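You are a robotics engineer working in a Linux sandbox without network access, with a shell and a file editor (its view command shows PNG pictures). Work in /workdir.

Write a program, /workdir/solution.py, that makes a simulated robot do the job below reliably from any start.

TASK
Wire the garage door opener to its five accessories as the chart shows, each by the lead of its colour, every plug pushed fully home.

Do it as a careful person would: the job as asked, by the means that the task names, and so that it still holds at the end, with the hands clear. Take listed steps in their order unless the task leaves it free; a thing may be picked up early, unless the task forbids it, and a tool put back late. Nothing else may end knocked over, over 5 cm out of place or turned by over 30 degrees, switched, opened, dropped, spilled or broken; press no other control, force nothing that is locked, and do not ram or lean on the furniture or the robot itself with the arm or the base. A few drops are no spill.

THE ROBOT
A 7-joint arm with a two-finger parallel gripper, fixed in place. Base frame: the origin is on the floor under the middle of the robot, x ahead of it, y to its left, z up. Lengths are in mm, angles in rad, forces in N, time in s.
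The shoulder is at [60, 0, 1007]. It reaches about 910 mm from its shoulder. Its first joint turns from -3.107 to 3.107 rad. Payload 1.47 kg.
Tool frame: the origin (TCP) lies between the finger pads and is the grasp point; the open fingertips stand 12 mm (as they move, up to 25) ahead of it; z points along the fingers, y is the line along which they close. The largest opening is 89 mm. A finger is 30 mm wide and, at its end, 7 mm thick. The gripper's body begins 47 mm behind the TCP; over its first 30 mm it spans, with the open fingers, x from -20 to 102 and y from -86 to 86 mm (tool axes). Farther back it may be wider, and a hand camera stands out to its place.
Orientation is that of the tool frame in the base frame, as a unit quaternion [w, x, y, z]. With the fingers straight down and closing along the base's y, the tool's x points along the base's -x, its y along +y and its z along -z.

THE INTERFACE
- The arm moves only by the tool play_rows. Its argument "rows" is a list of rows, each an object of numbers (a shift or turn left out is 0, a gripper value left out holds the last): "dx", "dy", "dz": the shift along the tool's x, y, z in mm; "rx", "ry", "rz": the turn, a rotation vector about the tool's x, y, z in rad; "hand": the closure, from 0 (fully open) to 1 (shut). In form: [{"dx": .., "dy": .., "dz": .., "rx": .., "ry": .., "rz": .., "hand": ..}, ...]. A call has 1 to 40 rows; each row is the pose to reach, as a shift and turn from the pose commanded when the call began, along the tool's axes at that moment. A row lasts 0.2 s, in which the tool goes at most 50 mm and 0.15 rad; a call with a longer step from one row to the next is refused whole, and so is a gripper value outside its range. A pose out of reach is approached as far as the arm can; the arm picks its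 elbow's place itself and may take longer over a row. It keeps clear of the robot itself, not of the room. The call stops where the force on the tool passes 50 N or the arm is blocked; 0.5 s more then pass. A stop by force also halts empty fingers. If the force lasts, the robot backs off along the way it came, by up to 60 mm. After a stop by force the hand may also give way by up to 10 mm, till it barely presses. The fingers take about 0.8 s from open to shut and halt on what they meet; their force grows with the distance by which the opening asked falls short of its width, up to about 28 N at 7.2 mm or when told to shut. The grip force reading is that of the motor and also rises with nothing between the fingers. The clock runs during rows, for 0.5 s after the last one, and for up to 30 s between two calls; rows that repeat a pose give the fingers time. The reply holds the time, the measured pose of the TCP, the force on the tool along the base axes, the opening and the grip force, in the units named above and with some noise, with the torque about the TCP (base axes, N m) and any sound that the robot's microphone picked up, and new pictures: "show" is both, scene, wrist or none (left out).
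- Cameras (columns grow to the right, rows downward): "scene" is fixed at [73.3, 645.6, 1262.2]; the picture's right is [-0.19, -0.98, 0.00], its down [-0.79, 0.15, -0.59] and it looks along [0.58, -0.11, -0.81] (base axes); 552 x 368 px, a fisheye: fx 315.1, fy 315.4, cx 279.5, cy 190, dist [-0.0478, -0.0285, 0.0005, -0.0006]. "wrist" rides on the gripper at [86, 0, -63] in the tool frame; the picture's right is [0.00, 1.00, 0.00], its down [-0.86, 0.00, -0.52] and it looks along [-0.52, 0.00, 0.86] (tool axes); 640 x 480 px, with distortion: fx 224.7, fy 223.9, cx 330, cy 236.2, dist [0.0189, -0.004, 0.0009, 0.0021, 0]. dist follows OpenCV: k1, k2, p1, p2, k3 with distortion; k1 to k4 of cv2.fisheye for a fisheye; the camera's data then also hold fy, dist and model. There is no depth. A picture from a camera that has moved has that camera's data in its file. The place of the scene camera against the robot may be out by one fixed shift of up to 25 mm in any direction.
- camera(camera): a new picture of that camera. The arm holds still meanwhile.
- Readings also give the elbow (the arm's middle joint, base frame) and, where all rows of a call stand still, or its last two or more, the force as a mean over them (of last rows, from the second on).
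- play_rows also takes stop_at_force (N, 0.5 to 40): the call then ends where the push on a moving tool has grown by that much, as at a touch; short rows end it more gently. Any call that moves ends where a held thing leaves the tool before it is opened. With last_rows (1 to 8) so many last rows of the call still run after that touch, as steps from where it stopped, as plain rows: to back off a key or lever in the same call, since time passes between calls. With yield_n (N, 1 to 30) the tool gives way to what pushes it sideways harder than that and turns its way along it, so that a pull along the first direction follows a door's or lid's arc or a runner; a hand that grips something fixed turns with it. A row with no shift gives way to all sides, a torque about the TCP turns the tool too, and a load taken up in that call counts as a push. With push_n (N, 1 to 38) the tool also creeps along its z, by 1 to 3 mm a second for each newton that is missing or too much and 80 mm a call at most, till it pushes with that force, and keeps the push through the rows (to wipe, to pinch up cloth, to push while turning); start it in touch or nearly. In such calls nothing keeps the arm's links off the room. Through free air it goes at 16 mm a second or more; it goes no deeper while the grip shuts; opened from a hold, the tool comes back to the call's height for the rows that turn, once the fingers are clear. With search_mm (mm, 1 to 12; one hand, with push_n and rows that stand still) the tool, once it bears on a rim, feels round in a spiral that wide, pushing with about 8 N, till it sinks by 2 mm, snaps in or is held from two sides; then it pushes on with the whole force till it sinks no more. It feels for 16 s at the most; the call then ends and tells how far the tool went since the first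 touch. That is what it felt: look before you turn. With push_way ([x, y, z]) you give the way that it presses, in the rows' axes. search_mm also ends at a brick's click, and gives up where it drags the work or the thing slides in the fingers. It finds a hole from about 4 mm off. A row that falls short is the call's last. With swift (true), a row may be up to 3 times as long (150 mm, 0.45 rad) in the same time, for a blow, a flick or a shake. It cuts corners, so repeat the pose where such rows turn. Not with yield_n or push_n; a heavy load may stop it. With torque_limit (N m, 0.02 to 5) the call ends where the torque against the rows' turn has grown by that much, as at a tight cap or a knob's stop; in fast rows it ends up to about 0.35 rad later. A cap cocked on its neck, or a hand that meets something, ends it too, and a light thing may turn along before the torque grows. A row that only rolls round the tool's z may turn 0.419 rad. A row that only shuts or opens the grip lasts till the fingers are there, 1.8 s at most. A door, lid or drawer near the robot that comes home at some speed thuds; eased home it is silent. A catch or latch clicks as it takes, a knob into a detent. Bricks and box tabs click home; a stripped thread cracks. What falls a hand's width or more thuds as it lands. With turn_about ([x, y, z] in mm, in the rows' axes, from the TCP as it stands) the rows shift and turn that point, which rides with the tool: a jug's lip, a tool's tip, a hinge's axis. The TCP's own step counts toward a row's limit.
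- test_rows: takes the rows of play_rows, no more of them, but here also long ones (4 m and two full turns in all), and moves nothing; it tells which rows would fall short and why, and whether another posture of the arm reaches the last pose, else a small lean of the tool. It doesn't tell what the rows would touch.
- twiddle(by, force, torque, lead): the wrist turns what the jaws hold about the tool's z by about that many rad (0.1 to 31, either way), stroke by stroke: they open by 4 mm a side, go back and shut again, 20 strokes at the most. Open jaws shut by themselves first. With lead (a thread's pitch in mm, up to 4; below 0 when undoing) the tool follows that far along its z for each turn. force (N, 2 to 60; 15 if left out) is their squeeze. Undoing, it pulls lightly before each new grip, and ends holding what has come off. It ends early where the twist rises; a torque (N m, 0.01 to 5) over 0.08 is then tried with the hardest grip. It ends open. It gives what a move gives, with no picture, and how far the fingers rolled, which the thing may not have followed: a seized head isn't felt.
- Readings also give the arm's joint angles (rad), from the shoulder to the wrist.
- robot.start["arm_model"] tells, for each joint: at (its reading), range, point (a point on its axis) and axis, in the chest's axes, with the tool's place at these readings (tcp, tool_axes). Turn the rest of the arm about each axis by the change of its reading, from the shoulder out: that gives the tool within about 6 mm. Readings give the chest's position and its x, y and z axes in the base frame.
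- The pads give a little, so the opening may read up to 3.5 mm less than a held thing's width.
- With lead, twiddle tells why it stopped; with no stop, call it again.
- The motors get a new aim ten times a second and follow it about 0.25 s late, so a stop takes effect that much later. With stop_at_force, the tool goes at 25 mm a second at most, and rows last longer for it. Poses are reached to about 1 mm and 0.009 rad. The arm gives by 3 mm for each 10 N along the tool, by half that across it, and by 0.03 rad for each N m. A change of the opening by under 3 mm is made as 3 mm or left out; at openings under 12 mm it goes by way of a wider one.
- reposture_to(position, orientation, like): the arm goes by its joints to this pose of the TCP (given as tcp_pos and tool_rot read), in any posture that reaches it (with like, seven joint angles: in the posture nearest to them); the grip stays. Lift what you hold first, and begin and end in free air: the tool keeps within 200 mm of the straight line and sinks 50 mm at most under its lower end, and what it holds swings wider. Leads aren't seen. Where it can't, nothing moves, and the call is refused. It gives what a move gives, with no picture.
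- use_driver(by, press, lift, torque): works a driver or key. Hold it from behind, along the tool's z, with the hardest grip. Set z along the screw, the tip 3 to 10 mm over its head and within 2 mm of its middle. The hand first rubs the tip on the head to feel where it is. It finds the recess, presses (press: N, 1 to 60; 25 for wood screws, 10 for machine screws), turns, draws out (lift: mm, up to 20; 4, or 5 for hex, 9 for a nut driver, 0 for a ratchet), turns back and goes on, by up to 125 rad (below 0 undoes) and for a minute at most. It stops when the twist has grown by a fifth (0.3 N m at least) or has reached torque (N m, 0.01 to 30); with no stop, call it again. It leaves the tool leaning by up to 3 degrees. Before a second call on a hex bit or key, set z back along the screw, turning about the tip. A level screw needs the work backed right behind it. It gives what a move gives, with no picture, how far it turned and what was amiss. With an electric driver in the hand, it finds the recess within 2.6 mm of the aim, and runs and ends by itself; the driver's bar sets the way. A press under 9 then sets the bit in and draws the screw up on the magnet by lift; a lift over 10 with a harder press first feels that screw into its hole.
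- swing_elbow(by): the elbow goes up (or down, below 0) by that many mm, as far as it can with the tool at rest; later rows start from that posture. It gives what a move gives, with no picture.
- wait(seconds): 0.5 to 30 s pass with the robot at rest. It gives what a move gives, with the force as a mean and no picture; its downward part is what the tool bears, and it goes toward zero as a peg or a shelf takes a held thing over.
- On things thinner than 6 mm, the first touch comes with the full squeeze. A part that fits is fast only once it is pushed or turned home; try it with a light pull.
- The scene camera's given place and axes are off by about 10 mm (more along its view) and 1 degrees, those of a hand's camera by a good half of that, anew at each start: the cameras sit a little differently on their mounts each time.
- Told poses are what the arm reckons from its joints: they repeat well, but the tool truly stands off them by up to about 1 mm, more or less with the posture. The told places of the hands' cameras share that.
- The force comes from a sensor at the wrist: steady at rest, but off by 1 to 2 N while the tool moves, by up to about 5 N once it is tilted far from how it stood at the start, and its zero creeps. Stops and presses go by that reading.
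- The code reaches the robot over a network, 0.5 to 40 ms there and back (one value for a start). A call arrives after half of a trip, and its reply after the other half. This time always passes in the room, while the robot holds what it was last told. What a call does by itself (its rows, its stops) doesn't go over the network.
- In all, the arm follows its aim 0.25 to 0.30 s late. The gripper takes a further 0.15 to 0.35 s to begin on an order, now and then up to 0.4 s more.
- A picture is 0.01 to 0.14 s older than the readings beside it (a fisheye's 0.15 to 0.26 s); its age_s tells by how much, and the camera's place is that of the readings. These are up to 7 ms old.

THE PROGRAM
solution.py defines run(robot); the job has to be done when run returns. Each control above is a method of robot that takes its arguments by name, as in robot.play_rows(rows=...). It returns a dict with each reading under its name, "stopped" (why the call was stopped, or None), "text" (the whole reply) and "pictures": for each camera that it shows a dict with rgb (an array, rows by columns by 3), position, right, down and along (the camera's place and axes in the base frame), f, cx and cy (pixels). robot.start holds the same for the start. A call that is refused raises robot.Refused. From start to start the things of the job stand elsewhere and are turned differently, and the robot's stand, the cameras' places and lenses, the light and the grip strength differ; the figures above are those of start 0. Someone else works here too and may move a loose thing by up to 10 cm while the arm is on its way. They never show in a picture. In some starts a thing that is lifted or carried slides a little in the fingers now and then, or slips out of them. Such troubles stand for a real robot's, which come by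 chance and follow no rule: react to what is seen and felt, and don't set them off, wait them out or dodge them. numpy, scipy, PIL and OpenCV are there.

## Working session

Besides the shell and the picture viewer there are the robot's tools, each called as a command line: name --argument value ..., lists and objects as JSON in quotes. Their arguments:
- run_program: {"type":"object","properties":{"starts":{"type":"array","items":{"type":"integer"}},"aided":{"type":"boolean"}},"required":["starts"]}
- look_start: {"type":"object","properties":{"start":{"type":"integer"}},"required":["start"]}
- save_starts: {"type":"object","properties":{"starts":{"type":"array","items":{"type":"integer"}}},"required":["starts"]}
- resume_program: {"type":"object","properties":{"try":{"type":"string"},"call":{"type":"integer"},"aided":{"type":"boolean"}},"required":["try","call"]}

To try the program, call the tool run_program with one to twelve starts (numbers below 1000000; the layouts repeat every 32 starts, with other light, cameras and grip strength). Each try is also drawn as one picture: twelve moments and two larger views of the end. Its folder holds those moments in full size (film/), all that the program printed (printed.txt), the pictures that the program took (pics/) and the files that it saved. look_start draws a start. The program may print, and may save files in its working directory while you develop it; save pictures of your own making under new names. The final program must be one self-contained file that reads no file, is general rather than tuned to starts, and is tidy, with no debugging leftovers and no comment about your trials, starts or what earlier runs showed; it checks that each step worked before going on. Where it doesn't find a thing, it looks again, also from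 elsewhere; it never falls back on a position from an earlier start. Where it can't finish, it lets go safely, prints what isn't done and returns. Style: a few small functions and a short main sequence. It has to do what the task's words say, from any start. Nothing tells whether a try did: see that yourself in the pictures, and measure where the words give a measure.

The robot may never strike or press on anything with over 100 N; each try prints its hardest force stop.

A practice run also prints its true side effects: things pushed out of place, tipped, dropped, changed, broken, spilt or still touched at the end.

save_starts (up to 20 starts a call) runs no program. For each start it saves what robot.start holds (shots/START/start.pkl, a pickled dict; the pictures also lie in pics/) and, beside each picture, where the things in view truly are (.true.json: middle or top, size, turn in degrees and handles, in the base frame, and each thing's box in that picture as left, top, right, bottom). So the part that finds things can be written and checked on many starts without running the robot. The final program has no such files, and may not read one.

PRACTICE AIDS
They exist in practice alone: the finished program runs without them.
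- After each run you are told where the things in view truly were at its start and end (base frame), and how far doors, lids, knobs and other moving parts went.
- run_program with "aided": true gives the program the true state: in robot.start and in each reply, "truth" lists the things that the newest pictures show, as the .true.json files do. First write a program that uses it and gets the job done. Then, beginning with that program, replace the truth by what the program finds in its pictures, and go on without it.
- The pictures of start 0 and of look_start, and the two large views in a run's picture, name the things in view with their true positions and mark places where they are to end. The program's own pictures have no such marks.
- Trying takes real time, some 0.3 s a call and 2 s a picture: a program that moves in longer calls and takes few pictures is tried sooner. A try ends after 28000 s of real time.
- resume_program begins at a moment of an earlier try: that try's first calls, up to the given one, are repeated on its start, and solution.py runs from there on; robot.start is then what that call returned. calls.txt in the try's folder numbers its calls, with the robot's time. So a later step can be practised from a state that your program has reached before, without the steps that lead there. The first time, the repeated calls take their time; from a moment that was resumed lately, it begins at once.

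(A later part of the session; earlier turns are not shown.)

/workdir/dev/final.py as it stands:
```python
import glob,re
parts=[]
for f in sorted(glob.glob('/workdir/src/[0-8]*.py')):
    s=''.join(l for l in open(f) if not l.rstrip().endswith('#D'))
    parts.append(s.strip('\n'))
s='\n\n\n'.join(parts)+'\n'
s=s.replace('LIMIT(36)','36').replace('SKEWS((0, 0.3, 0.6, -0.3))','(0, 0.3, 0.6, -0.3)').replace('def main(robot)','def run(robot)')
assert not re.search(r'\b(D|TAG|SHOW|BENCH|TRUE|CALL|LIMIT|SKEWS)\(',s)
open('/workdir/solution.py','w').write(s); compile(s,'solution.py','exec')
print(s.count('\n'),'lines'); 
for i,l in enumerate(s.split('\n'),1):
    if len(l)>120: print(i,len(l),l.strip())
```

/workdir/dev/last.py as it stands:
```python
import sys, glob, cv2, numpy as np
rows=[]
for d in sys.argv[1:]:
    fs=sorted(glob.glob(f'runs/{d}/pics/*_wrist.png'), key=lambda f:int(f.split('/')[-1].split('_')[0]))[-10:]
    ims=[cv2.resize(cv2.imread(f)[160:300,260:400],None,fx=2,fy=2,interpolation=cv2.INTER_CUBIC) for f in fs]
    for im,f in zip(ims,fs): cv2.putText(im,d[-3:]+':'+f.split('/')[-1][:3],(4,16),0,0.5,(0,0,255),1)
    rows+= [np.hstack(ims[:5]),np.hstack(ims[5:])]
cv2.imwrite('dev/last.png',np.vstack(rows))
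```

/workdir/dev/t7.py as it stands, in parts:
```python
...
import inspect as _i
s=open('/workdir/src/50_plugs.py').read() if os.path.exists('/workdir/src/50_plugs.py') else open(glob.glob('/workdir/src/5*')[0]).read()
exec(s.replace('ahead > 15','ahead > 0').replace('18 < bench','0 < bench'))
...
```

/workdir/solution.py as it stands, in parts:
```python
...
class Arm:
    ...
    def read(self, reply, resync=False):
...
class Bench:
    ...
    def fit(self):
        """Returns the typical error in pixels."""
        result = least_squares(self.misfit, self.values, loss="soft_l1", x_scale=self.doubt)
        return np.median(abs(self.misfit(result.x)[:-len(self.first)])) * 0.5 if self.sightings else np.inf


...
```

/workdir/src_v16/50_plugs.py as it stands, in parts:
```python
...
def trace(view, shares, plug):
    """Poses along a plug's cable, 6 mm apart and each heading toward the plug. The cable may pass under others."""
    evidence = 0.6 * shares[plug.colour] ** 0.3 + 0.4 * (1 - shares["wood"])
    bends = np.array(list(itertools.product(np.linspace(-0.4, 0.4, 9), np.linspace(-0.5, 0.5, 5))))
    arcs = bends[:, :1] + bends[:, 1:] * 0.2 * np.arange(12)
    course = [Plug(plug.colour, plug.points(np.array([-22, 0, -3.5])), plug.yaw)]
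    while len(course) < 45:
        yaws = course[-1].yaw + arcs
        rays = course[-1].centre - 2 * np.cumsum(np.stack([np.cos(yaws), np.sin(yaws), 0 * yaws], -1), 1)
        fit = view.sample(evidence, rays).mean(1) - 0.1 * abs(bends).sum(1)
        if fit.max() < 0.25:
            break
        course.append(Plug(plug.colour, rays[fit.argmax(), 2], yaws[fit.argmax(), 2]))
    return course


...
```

```bash
cd /workdir && python3 - <<'E'
p='src/50_plugs.py'; s=open(p).read()
assert s.count('shares[plug.colour] ** 0.3 +')==1 and s.count('if fit.max() < 0.25:')==1
s=s.replace('shares[plug.colour] ** 0.3 + 0.4 * (1 - shares["wood"])','shares[plug.colour] ** 0.2 + 0.4 * (1 - shares["wood"])  # thin cables show only faintly').replace('if fit.max() < 0.25:','if fit.max() < 0.2:')
open(p,'w').write(s)
E
python3 dev/final.py; diff solution.py dev/final_v3.py; cp solution.py dev/final_v4.py; cp -r src src_v17; awk 'length>120' solution.py; python3 -c "import ast;ast.parse(open('solution.py').read())"; md5sum solution.py
```

```text
1143 lines
512c512
<     evidence = 0.6 * shares[plug.colour] ** 0.2 + 0.4 * (1 - shares["wood"])  # thin cables show only faintly
---
>     evidence = 0.6 * shares[plug.colour] ** 0.3 + 0.4 * (1 - shares["wood"])
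520c520
<         if fit.max() < 0.2:
---
>         if fit.max() < 0.25:
d0a29e9d920481704ba3c9eb6ec52a6b  solution.py
```

run_program --starts '[452,453,454,455,456,457,458,459,463,474,480,506]'

```text
start 452: the program ran to its end; ended at 905 s after 476 calls; force stops 0; side effects: none; picture: runs/033_start452/film.png
truly, at the start (base frame, mm): yellow lead middle [29.0, 643.0, 743.0]; yellow plug middle [132.0, 671.0, 747.0], turned -61.0 degrees; yellow plug middle [107.0, 716.0, 747.0], turned -61.0 degrees; blue lead middle [176.0, 380.0, 743.0]; blue plug middle [221.0, 477.0, 747.0], turned -38.0 degrees; blue plug middle [262.0, 445.0, 747.0], turned -38.0 degrees; white lead middle [142.0, 506.0, 743.0]; white plug middle [215.0, 584.0, 747.0], turned -29.0 degrees; white plug middle [170.0, 609.0, 747.0], turned -29.0 degrees; red lead middle [297.0, 384.0, 743.0]; red plug middle [377.0, 453.0, 747.0], turned -63.0 degrees; red plug middle [400.0, 406.0, 747.0], turned -64.0 degrees; green lead middle [381.0, 260.0, 743.0]; green plug middle [449.0, 343.0, 747.0], turned -53.0 degrees; green plug middle [480.0, 302.0, 747.0], turned -53.0 degrees
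truly, at the end (base frame, mm): yellow lead middle [128.0, 617.0, 765.0]; yellow plug middle [270.0, 610.0, 790.0], turned -45.0 degrees; yellow plug middle [121.0, 758.0, 790.0], turned -44.0 degrees; blue lead middle [321.0, 432.0, 762.0]; blue plug middle [301.0, 577.0, 790.0], turned -45.0 degrees; blue plug middle [468.0, 411.0, 790.0], turned -45.0 degrees; white lead middle [195.0, 550.0, 763.0]; white plug middle [333.0, 546.0, 790.0], turned -45.0 degrees; white plug middle [192.0, 687.0, 790.0], turned -45.0 degrees; red lead middle [389.0, 367.0, 761.0]; red plug middle [364.0, 512.0, 790.0], turned -45.0 degrees; red plug middle [535.0, 342.0, 790.0], turned -46.0 degrees; green lead middle [443.0, 325.0, 771.0]; green plug middle [397.0, 482.0, 790.0], turned -45.0 degrees; green plug middle [601.0, 279.0, 790.0], turned -46.0 degrees
All ten plugs are home.

start 453: the program ran to its end; ended at 1179 s after 642 calls; force stops 0; side effects: none; picture: runs/033_start453/film.png
truly, at the start (base frame, mm): yellow lead middle [433.0, 566.0, 743.0]; yellow plug middle [508.0, 488.0, 747.0], turned -123.0 degrees; yellow plug middle [536.0, 532.0, 747.0], turned -123.0 degrees; blue lead middle [429.0, 195.0, 744.0]; blue plug middle [519.0, 253.0, 747.0], turned -72.0 degrees; blue plug middle [535.0, 204.0, 747.0], turned -72.0 degrees; white lead middle [416.0, 330.0, 743.0]; white plug middle [520.0, 305.0, 747.0], turned -89.0 degrees; white plug middle [519.0, 357.0, 747.0], turned -89.0 degrees; red lead middle [402.0, 154.0, 743.0]; red plug middle [512.0, 152.0, 748.0], turned -97.0 degrees; red plug middle [491.0, 108.0, 747.0], turned -103.0 degrees; green lead middle [430.0, 43.0, 743.0]; green plug middle [534.0,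 15.0, 747.0], turned -119.0 degrees; green plug middle [508.0, -31.0, 747.0], turned -119.0 degrees
truly, at the end (base frame, mm): yellow lead middle [477.0, 446.0, 766.0]; yellow plug middle [572.0, 340.0, 790.0], turned -90.0 degrees; yellow plug middle [572.0, 550.0, 790.0], turned -90.0 degrees; blue lead middle [482.0, 178.0, 762.0]; blue plug middle [572.0, 295.0, 790.0], turned -90.0 degrees; blue plug middle [571.0, 60.0, 790.0], turned -91.0 degrees; white lead middle [477.0, 351.0, 763.0]; white plug middle [571.0, 250.0, 790.0], turned -91.0 degrees; white plug middle [572.0, 450.0, 790.0], turned -90.0 degrees; red lead middle [484.0, 84.0, 761.0]; red plug middle [570.0, 205.0, 790.0], turned -90.0 degrees; red plug middle [570.0, -37.0, 790.0], turned -90.0 degrees; green lead middle [494.0, 16.0, 772.0]; green plug middle [572.0, 160.0, 790.0], turned -90.0 degrees; green plug middle [572.0, -128.0, 790.0], turned -90.0 degrees
All ten plugs are home.

start 454: the program ran to its end; ended at 1099 s after 545 calls; force stops 0; side effects: none; picture: runs/033_start454/film.png
truly, at the start (base frame, mm): yellow lead middle [80.0, 639.0, 743.0]; yellow plug middle [185.0, 663.0, 747.0], turned -63.0 degrees; yellow plug middle [161.0, 709.0, 747.0], turned -63.0 degrees; blue lead middle [224.0, 461.0, 744.0]; blue plug middle [278.0, 549.0, 747.0], turned -49.0 degrees; blue plug middle [320.0, 516.0, 747.0], turned -45.0 degrees; white lead middle [189.0, 563.0, 743.0]; white plug middle [281.0, 611.0, 747.0], turned -48.0 degrees; white plug middle [250.0, 657.0, 747.0], turned -46.0 degrees; red lead middle [411.0, 289.0, 743.0]; red plug middle [473.0, 375.0, 747.0], turned -50.0 degrees; red plug middle [506.0, 335.0, 747.0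], turned -50.0 degrees; green lead middle [531.0, 204.0, 743.0]; green plug middle [587.0, 296.0, 747.0], turned -45.0 degrees; green plug middle [624.0, 259.0, 747.0], turned -45.0 degrees
truly, at the end (base frame, mm): yellow lead middle [199.0, 617.0, 764.0]; yellow plug middle [340.0, 609.0, 789.0], turned -45.0 degrees; yellow plug middle [192.0, 758.0, 790.0], turned -44.0 degrees; blue lead middle [391.0, 432.0, 763.0]; blue plug middle [372.0, 577.0, 790.0], turned -44.0 degrees; blue plug middle [538.0, 411.0, 790.0], turned -46.0 degrees; white lead middle [266.0, 550.0, 763.0]; white plug middle [404.0, 546.0, 790.0], turned -45.0 degrees; white plug middle [262.0, 687.0, 790.0], turned -45.0 degrees; red lead middle [459.0, 367.0, 761.0]; red plug middle [434.0, 512.0, 790.0], turned -44.0 degrees; red plug middle [605.0, 342.0, 790.0], turned -46.0 degrees; green lead middle [514.0, 325.0, 772.0]; green plug middle [468.0, 482.0, 790.0], turned -45.0 degrees; green plug middle [671.0, 279.0, 790.0], turned -45.0 degrees
All ten plugs are home.

start 455: the program ran to its end; ended at 921 s after 485 calls; force stops 0; side effects: none; picture: runs/033_start455/film.png
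truly, at the start (base frame, mm): yellow lead middle [333.0, 505.0, 743.0]; yellow plug middle [416.0, 436.0, 747.0], turned -116.0 degrees; yellow plug middle [438.0, 483.0, 747.0], turned -116.0 degrees; blue lead middle [399.0, 119.0, 743.0]; blue plug middle [503.0, 145.0, 747.0], turned -90.0 degrees; blue plug middle [503.0, 93.0, 747.0], turned -90.0 degrees; white lead middle [401.0, 336.0, 743.0]; white plug middle [485.0, 269.0, 747.0], turned -115.0 degrees; white plug middle [506.0, 316.0, 747.0], turned -115.0 degrees; red lead middle [373.0, -10.0, 743.0]; red plug middle [478.0, -7.0, 747.0], turned -103.0 degrees; red plug middle [467.0, -58.0, 747.0], turned -103.0 degrees; green lead middle [354.0, -193.0, 743.0]; green plug middle [444.0, -133.0, 747.0], turned -70.0 degrees; green plug middle [461.0, -182.0, 747.0], turned -70.0 degrees
truly, at the end (base frame, mm): yellow lead middle [477.0, 346.0, 765.0]; yellow plug middle [572.0, 240.0, 790.0], turned -90.0 degrees; yellow plug middle [572.0, 450.0, 790.0], turned -90.0 degrees; blue lead middle [482.0, 78.0, 762.0]; blue plug middle [571.0, 195.0, 790.0], turned -89.0 degrees; blue plug middle [571.0, -40.0, 790.0], turned -91.0 degrees; white lead middle [477.0, 251.0, 763.0]; white plug middle [571.0, 150.0, 790.0], turned -91.0 degrees; white plug middle [572.0, 350.0, 790.0], turned -90.0 degrees; red lead middle [484.0, -16.0, 761.0]; red plug middle [570.0, 105.0, 790.0], turned -89.0 degrees; red plug middle [570.0, -137.0, 790.0], turned -91.0 degrees; green lead middle [493.0, -84.0, 772.0]; green plug middle [572.0, 60.0, 790.0], turned -90.0 degrees; green plug middle [572.0, -228.0, 790.0], turned -91.0 degrees; wiring chart middle [844.0, 554.0, 873.0], turned -74.0 degrees
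All ten plugs are home.

start 456: the program ran to its end; ended at 1034 s after 507 calls; force stops 0; side effects: none; picture: runs/033_start456/film.png
truly, at the start (base frame, mm): yellow lead middle [370.0, 461.0, 742.0]; yellow plug middle [478.0, 466.0, 747.0], turned -73.0 degrees; yellow plug middle [463.0, 516.0, 747.0], turned -73.0 degrees; blue lead middle [401.0, 241.0, 743.0]; blue plug middle [505.0, 216.0, 747.0], turned -118.0 degrees; blue plug middle [481.0, 170.0, 747.0], turned -118.0 degrees; white lead middle [482.0, 351.0, 743.0]; white plug middle [569.0, 290.0, 747.0], turned -111.0 degrees; white plug middle [588.0, 338.0, 747.0], turned -111.0 degrees; red lead middle [482.0, 216.0, 750.0]; red plug middle [583.0, 176.0, 747.0], turned -125.0 degrees; red plug middle [553.0, 134.0, 747.0], turned -125.0 degrees; green lead middle [428.0, -47.0, 743.0]; green plug middle [535.0, -53.0, 747.0], turned -107.0 degrees; green plug middle [520.0, -102.0, 747.0], turned -107.0 degrees
truly, at the end (base frame, mm): yellow lead middle [527.0, 396.0, 765.0]; yellow plug middle [622.0, 290.0, 790.0], turned -90.0 degrees; yellow plug middle [622.0, 500.0, 790.0], turned -90.0 degrees; blue lead middle [531.0, 128.0, 764.0]; blue plug middle [621.0, 245.0, 790.0], turned -89.0 degrees; blue plug middle [621.0, 10.0, 790.0], turned -91.0 degrees; white lead middle [526.0, 301.0, 763.0]; white plug middle [621.0, 200.0, 790.0], turned -90.0 degrees; white plug middle [621.0, 400.0, 790.0], turned -90.0 degrees; red lead middle [531.0, 35.0, 765.0]; red plug middle [619.0, 155.0, 789.0], turned -89.0 degrees; red plug middle [619.0, -87.0, 790.0], turned -91.0 degrees; green lead middle [541.0, -34.0, 776.0]; green plug middle [622.0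, 110.0, 790.0], turned -90.0 degrees; wiring chart middle [956.0, 483.0, 873.0], turned -82.0 degrees
All ten plugs are home.

start 457: the program ran to its end; ended at 890 s after 460 calls; force stops 0; side effects: none; picture: runs/033_start457/film.png
truly, at the start (base frame, mm): yellow lead middle [-85.0, 469.0, 739.0]; yellow plug middle [20.0, 492.0, 747.0], turned -64.0 degrees; yellow plug middle [-3.0, 538.0, 747.0], turned -64.0 degrees; blue lead middle [175.0, 428.0, 743.0]; blue plug middle [271.0, 477.0, 747.0], turned -77.0 degrees; blue plug middle [282.0, 426.0, 747.0], turned -77.0 degrees; white lead middle [34.0, 550.0, 745.0]; white plug middle [147.0, 542.0, 747.0], turned -78.0 degrees; white plug middle [136.0, 593.0, 747.0], turned -78.0 degrees; red lead middle [290.0, 231.0, 743.0]; red plug middle [380.0, 287.0, 747.0], turned -73.0 degrees; red plug middle [395.0, 237.0, 747.0], turned -73.0 degrees; green lead middle [353.0, 122.0, 743.0]; green plug middle [442.0, 183.0, 747.0], turned -69.0 degrees; green plug middle [460.0, 134.0, 747.0], turned -69.0 degrees
truly, at the end (base frame, mm): yellow lead middle [127.0, 547.0, 766.0]; yellow plug middle [270.0, 539.0, 790.0], turned -45.0 degrees; yellow plug middle [121.0, 687.0, 790.0], turned -45.0 degrees; blue lead middle [321.0, 360.0, 763.0]; blue plug middle [301.0, 507.0, 790.0], turned -44.0 degrees; blue plug middle [468.0, 341.0, 790.0], turned -45.0 degrees; white lead middle [191.0, 477.0, 764.0]; white plug middle [333.0, 475.0, 790.0], turned -45.0 degrees; white plug middle [192.0, 616.0, 790.0], turned -44.0 degrees; red lead middle [389.0, 296.0, 761.0]; red plug middle [364.0, 442.0, 790.0], turned -44.0 degrees; red plug middle [535.0, 271.0,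 790.0], turned -46.0 degrees; green lead middle [443.0, 254.0, 771.0]; green plug middle [397.0, 412.0, 790.0], turned -45.0 degrees; green plug middle [601.0, 208.0, 790.0], turned -46.0 degrees
All ten plugs are home.

start 458: the program ran to its end; ended at 1155 s after 579 calls; force stops 0; side effects: none; picture: runs/033_start458/film.png
truly, at the start (base frame, mm): yellow lead middle [-7.0, 543.0, 743.0]; yellow plug middle [80.0, 606.0, 747.0], turned -40.0 degrees; yellow plug middle [40.0, 639.0, 747.0], turned -40.0 degrees; blue lead middle [237.0, 350.0, 744.0]; blue plug middle [226.0, 457.0, 747.0], turned -8.0 degrees; blue plug middle [277.0, 450.0, 747.0], turned -8.0 degrees; white lead middle [116.0, 409.0, 743.0]; white plug middle [165.0, 504.0, 747.0], turned -13.0 degrees; white plug middle [115.0, 516.0, 747.0], turned -13.0 degrees; red lead middle [248.0, 284.0, 743.0]; red plug middle [304.0, 373.0, 747.0], turned -46.0 degrees; red plug middle [339.0, 336.0, 747.0], turned -46.0 degrees; green lead middle [381.0, 151.0, 743.0]; green plug middle [464.0, 220.0, 747.0], turned -64.0 degrees; green plug middle [486.0, 173.0, 747.0], turned -64.0 degrees
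truly, at the end (base frame, mm): yellow lead middle [128.0, 547.0, 765.0]; yellow plug middle [270.0, 539.0, 790.0], turned -45.0 degrees; yellow plug middle [121.0, 687.0, 790.0], turned -45.0 degrees; blue lead middle [321.0, 361.0, 762.0]; blue plug middle [301.0, 507.0, 790.0], turned -45.0 degrees; blue plug middle [468.0, 341.0, 790.0], turned -45.0 degrees; white lead middle [195.0, 479.0, 763.0]; white plug middle [333.0, 475.0, 790.0], turned -45.0 degrees; white plug middle [192.0, 616.0, 790.0], turned -45.0 degrees; red lead middle [389.0, 296.0, 761.0]; red plug middle [364.0, 442.0, 790.0], turned -44.0 degrees; red plug middle [535.0, 271.0, 790.0], turned -46.0 degrees; green lead middle [443.0, 255.0, 771.0]; green plug middle [397.0, 412.0, 790.0], turned -45.0 degrees; green plug middle [601.0, 208.0, 790.0], turned -46.0 degrees; wiring chart middle [407.0, 938.0, 873.0], turned -61.0 degrees
All ten plugs are home.

start 459: the program ran to its end; ended at 1077 s after 538 calls; force stops 0; side effects: none; picture: runs/033_start459/film.png
truly, at the start (base frame, mm): yellow lead middle [396.0, 467.0, 743.0]; yellow plug middle [503.0, 454.0, 747.0], turned -83.0 degrees; yellow plug middle [496.0, 505.0, 747.0], turned -83.0 degrees; blue lead middle [410.0, 71.0, 744.0]; blue plug middle [503.0, 123.0, 747.0], turned -74.0 degrees; blue plug middle [518.0, 73.0, 748.0], turned -77.0 degrees; white lead middle [396.0, 306.0, 743.0]; white plug middle [499.0, 278.0, 747.0], turned -91.0 degrees; white plug middle [500.0, 330.0, 747.0], turned -91.0 degrees; red lead middle [411.0, -2.0, 744.0]; red plug middle [515.0, 11.0, 747.0], turned -96.0 degrees; red plug middle [510.0, -41.0, 747.0], turned -96.0 degrees; green lead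 middle [389.0, -156.0, 743.0]; green plug middle [474.0, -89.0, 747.0], turned -65.0 degrees; green plug middle [495.0, -136.0, 747.0], turned -65.0 degrees
truly, at the end (base frame, mm): yellow lead middle [477.0, 346.0, 765.0]; yellow plug middle [572.0, 240.0, 790.0], turned -90.0 degrees; yellow plug middle [572.0, 450.0, 790.0], turned -90.0 degrees; blue lead middle [482.0, 78.0, 762.0]; blue plug middle [571.0, 195.0, 790.0], turned -89.0 degrees; white lead middle [477.0, 250.0, 763.0]; white plug middle [571.0, 150.0, 790.0], turned -90.0 degrees; white plug middle [571.0, 350.0, 790.0], turned -89.0 degrees; green lead middle [494.0, -84.0, 771.0]; wiring chart middle [853.0, 385.0, 873.0], turned -80.0 degrees
All ten plugs are home.

start 463: the program ran to its end; ended at 1245 s after 616 calls; force stops 0; side effects: none; picture: runs/033_start463/film.png
truly, at the start (base frame, mm): yellow lead middle [18.0, 561.0, 743.0]; yellow plug middle [124.0, 578.0, 747.0], turned -67.0 degrees; yellow plug middle [104.0, 626.0, 747.0], turned -67.0 degrees; blue lead middle [200.0, 369.0, 744.0]; blue plug middle [278.0, 455.0, 748.0], turned -50.0 degrees; blue plug middle [288.0, 408.0, 747.0], turned -48.0 degrees; white lead middle [264.0, 413.0, 744.0]; white plug middle [308.0, 509.0, 747.0], turned -7.0 degrees; white plug middle [255.0, 521.0, 747.0], turned -12.0 degrees; red lead middle [342.0, 342.0, 745.0]; red plug middle [352.0, 447.0, 747.0], turned -19.0 degrees; red plug middle [400.0, 430.0, 747.0], turned -21.0 degrees; green lead middle [518.0, 171.0, 743.0]; green plug middle [569.0, 266.0, 747.0], turned -42.0 degrees; green plug middle [607.0, 231.0, 747.0], turned -42.0 degrees
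truly, at the end (base frame, mm): yellow lead middle [163.0, 582.0, 766.0]; yellow plug middle [305.0, 574.0, 790.0], turned -45.0 degrees; yellow plug middle [157.0, 722.0, 790.0], turned -44.0 degrees; blue lead middle [354.0, 398.0, 762.0]; blue plug middle [337.0, 542.0, 790.0], turned -44.0 degrees; blue plug middle [503.0, 376.0, 790.0], turned -46.0 degrees; white lead middle [231.0, 516.0, 760.0]; white plug middle [368.0, 510.0, 790.0], turned -45.0 degrees; white plug middle [227.0, 652.0, 790.0], turned -44.0 degrees; red lead middle [424.0, 331.0, 761.0]; red plug middle [399.0, 477.0, 790.0], turned -44.0 degrees; red plug middle [570.0, 306.0, 790.0], turned -46.0 degrees; green lead middle [479.0, 290.0, 771.0]; green plug middle [432.0, 447.0, 790.0], turned -45.0 degrees; green plug middle [636.0, 244.0, 790.0], turned -46.0 degrees
All ten plugs are home.

start 474: the program ran to its end; ended at 1178 s after 589 calls; force stops 0; side effects: none; picture: runs/033_start474/film.png
truly, at the start (base frame, mm): yellow lead middle [47.0, 520.0, 744.0]; yellow plug middle [155.0, 540.0, 748.0], turned -66.0 degrees; yellow plug middle [128.0, 589.0, 747.0], turned -64.0 degrees; blue lead middle [293.0, 268.0, 743.0]; blue plug middle [323.0, 370.0, 747.0], turned -30.0 degrees; blue plug middle [368.0, 344.0, 747.0], turned -31.0 degrees; white lead middle [159.0, 507.0, 743.0]; white plug middle [262.0, 538.0, 747.0], turned -59.0 degrees; white plug middle [235.0, 583.0, 747.0], turned -59.0 degrees; red lead middle [421.0, 250.0, 744.0]; red plug middle [465.0, 345.0, 747.0], turned -38.0 degrees; red plug middle [506.0, 314.0, 747.0], turned -38.0 degrees; green lead middle [444.0, 223.0, 744.0]; green plug middle [542.0, 277.0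, 748.0], turned -75.0 degrees; green plug middle [547.0, 225.0, 747.0], turned -72.0 degrees
truly, at the end (base frame, mm): yellow lead middle [203.0, 544.0, 762.0]; yellow plug middle [340.0, 539.0, 790.0], turned -45.0 degrees; yellow plug middle [192.0, 687.0, 790.0], turned -45.0 degrees; blue lead middle [392.0, 361.0, 762.0]; blue plug middle [372.0, 507.0, 790.0], turned -44.0 degrees; blue plug middle [538.0, 341.0, 790.0], turned -46.0 degrees; white lead middle [258.0, 501.0, 772.0]; white plug middle [404.0, 475.0, 790.0], turned -46.0 degrees; white plug middle [262.0, 615.0, 790.0], turned -43.0 degrees; red lead middle [459.0, 296.0, 761.0]; red plug middle [605.0, 271.0, 790.0], turned -46.0 degrees; green lead middle [514.0, 255.0, 772.0]; green plug middle [468.0, 412.0, 790.0], turned -45.0 degrees; green plug middle [671.0, 208.0, 790.0], turned -46.0 degrees
All ten plugs are home.

start 480: the program ran to its end; ended at 1287 s after 633 calls; force stops 0; side effects: none; picture: runs/033_start480/film.png
truly, at the start (base frame, mm): yellow lead middle [393.0, 542.0, 743.0]; yellow plug middle [500.0, 525.0, 747.0], turned -85.0 degrees; yellow plug middle [495.0, 577.0, 747.0], turned -85.0 degrees; blue lead middle [404.0, 201.0, 743.0]; blue plug middle [510.0, 215.0, 747.0], turned -96.0 degrees; blue plug middle [504.0, 163.0, 747.0], turned -97.0 degrees; white lead middle [368.0, 283.0, 744.0]; white plug middle [466.0, 327.0, 747.0], turned -51.0 degrees; white plug middle [434.0, 367.0, 747.0], turned -51.0 degrees; red lead middle [361.0, 22.0, 744.0]; red plug middle [427.0, 101.0, 747.0], turned -55.0 degrees; red plug middle [465.0, 60.0, 747.0], turned -56.0 degrees; green lead middle [323.0, -5.0, 743.0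]; green plug middle [436.0, -21.0, 748.0], turned -109.0 degrees; green plug middle [404.0, -67.0, 747.0], turned -112.0 degrees
truly, at the end (base frame, mm): yellow lead middle [477.0, 445.0, 765.0]; yellow plug middle [572.0, 340.0, 790.0], turned -90.0 degrees; yellow plug middle [572.0, 550.0, 790.0], turned -90.0 degrees; blue lead middle [482.0, 178.0, 762.0]; blue plug middle [571.0, 295.0, 790.0], turned -89.0 degrees; white lead middle [476.0, 350.0, 763.0]; white plug middle [571.0, 250.0, 790.0], turned -90.0 degrees; white plug middle [571.0, 450.0, 790.0], turned -89.0 degrees; red lead middle [484.0, 84.0, 761.0]; red plug middle [570.0, 205.0, 790.0], turned -90.0 degrees; green lead middle [494.0, 16.0, 771.0]; green plug middle [572.0, 160.0, 790.0], turned -90.0 degrees; wiring chart middle [889.0, 623.0, 873.0], turned -85.0 degrees
All ten plugs are home.

start 506: the program ran to its end; ended at 1160 s after 589 calls; force stops 0; side effects: none; picture: runs/033_start506/film.png
truly, at the start (base frame, mm): yellow lead middle [47.0, 520.0, 744.0]; yellow plug middle [155.0, 540.0, 748.0], turned -66.0 degrees; yellow plug middle [128.0, 589.0, 747.0], turned -64.0 degrees; blue lead middle [293.0, 268.0, 743.0]; blue plug middle [323.0, 370.0, 747.0], turned -30.0 degrees; blue plug middle [368.0, 344.0, 747.0], turned -31.0 degrees; white lead middle [159.0, 507.0, 743.0]; white plug middle [262.0, 538.0, 747.0], turned -59.0 degrees; white plug middle [235.0, 583.0, 747.0], turned -59.0 degrees; red lead middle [421.0, 250.0, 744.0]; red plug middle [465.0, 345.0, 747.0], turned -38.0 degrees; red plug middle [506.0, 314.0, 747.0], turned -38.0 degrees; green lead middle [444.0, 223.0, 744.0]; green plug middle [542.0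, 277.0, 748.0], turned -75.0 degrees; green plug middle [547.0, 225.0, 747.0], turned -72.0 degrees
truly, at the end (base frame, mm): yellow lead middle [199.0, 547.0, 763.0]; yellow plug middle [341.0, 539.0, 790.0], turned -45.0 degrees; yellow plug middle [192.0, 687.0, 790.0], turned -44.0 degrees; blue lead middle [392.0, 360.0, 761.0]; blue plug middle [372.0, 507.0, 790.0], turned -44.0 degrees; white lead middle [265.0, 480.0, 760.0]; white plug middle [404.0, 475.0, 790.0], turned -45.0 degrees; white plug middle [262.0, 616.0, 790.0], turned -44.0 degrees
All ten plugs are home.
```

```bash
cd /workdir && md5sum solution.py dev/final_v4.py && python3 dev/last.py 033_start456 033_start459 033_start480 && cp dev/last.png view/l1.png && python3 dev/last.py 033_start474 033_start506 && cp dev/last.png view/l2.png; ls runs/033_start474 runs/033_start474/film | head -30
```

```text
d0a29e9d920481704ba3c9eb6ec52a6b  solution.py
d0a29e9d920481704ba3c9eb6ec52a6b  dev/final_v4.py
runs/033_start474:
calls.txt
film
film.png
pics
printed.txt
solution.py

runs/033_start474/film:
00_0s.png
01_35s.png
02_83s.png
03_128s.png
04_193s.png
05_277s.png
06_388s.png
07_538s.png
08_749s.png
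09_886s.png
10_1040s.png
11_1178s.png
```

View /workdir/view/l1.png

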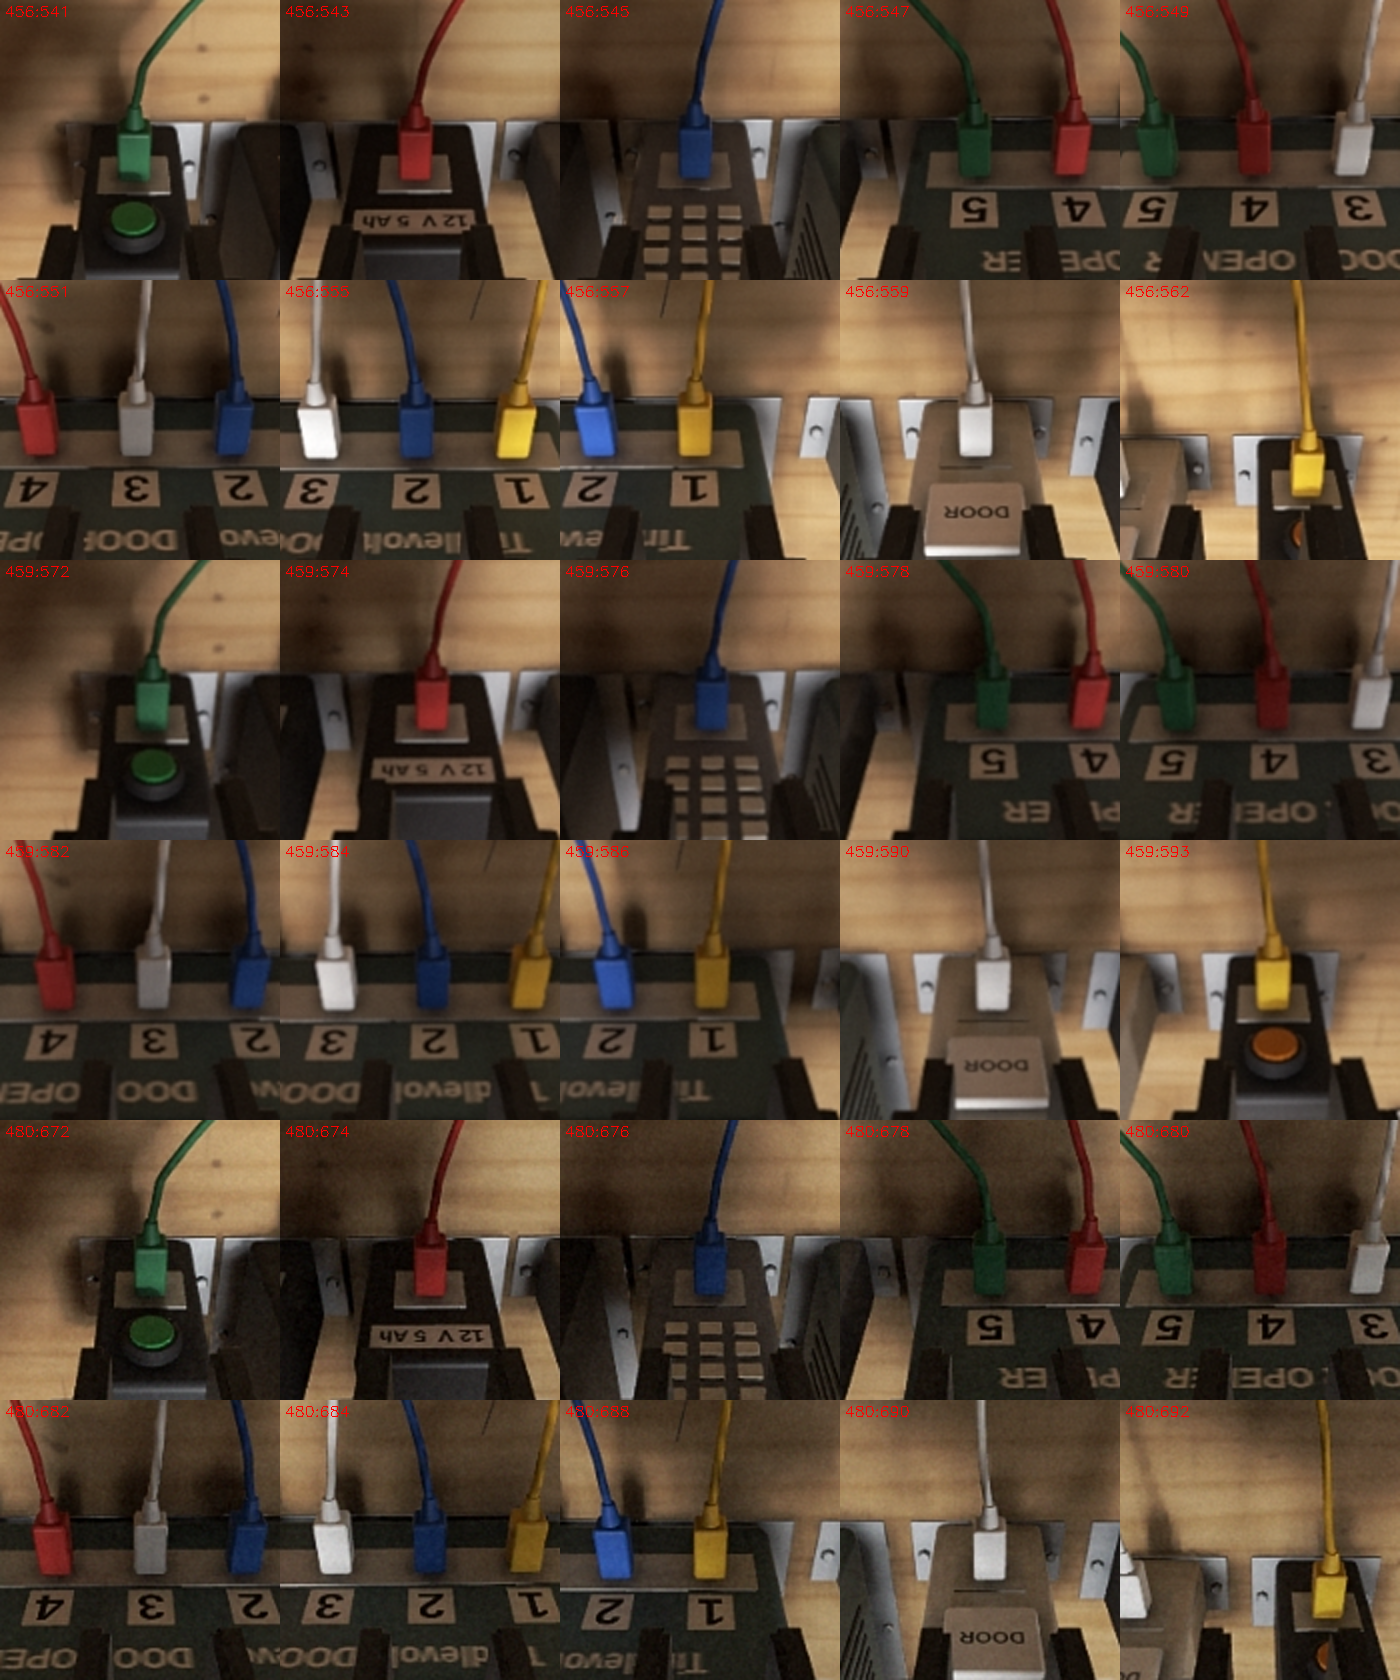

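View /workdir/view/l2.png

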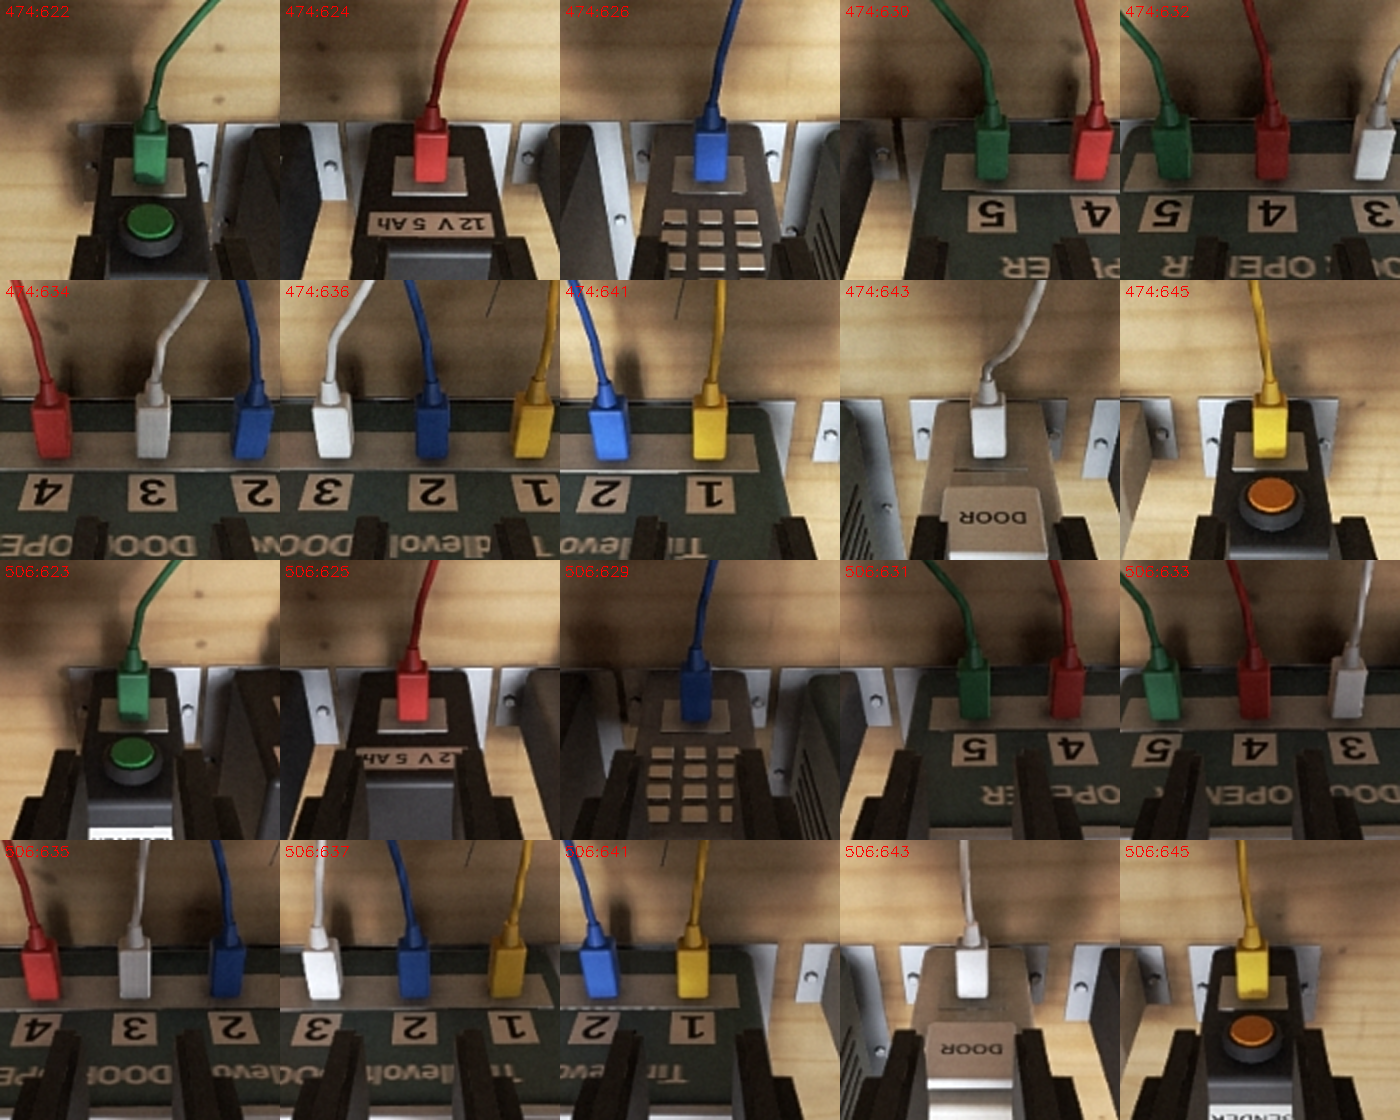

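View /workdir/runs/033_start474/film.png

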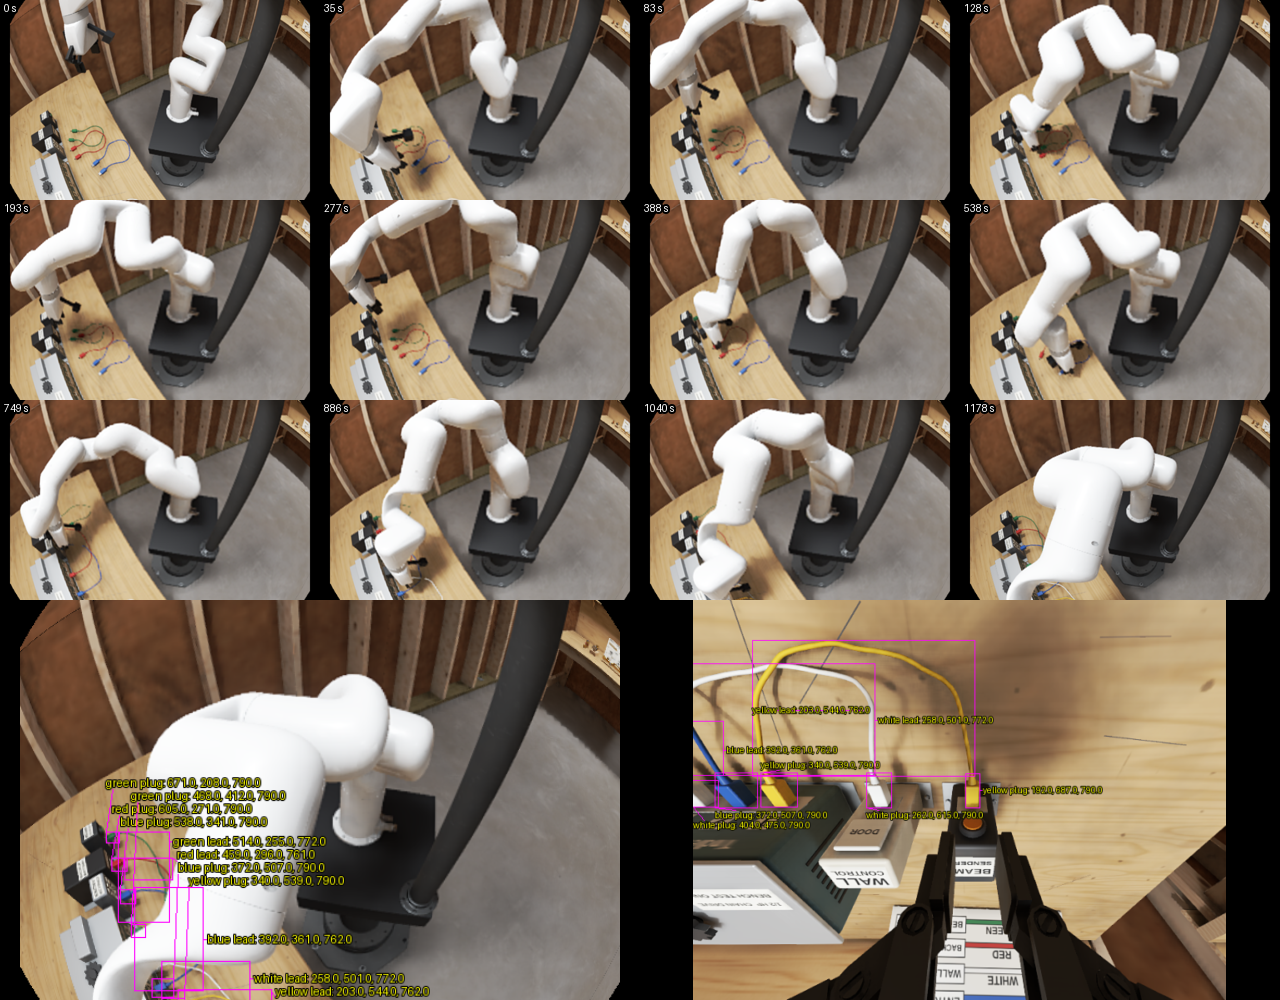

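```bash
cd /workdir && cat runs/033_*/calls.txt | awk '{$1="";$2="";$3=""; print}' | sort | uniq -c | sort -rn | head; cat runs/033_*/printed.txt | sort | uniq -c; for d in runs/033_*; do cmp -s $d/solution.py solution.py || echo differs $d; done; python3 -m pyflakes solution.py 2>&1 | head -3; grep -nE "open\(|pickle|truth|imwrite|sleep|debug|trial run|start [0-9]" solution.py
```

```text
   6264    play_rows
    389    reposture_to
     12 All ten plugs are home.
python3.13: No module named pyflakes
```

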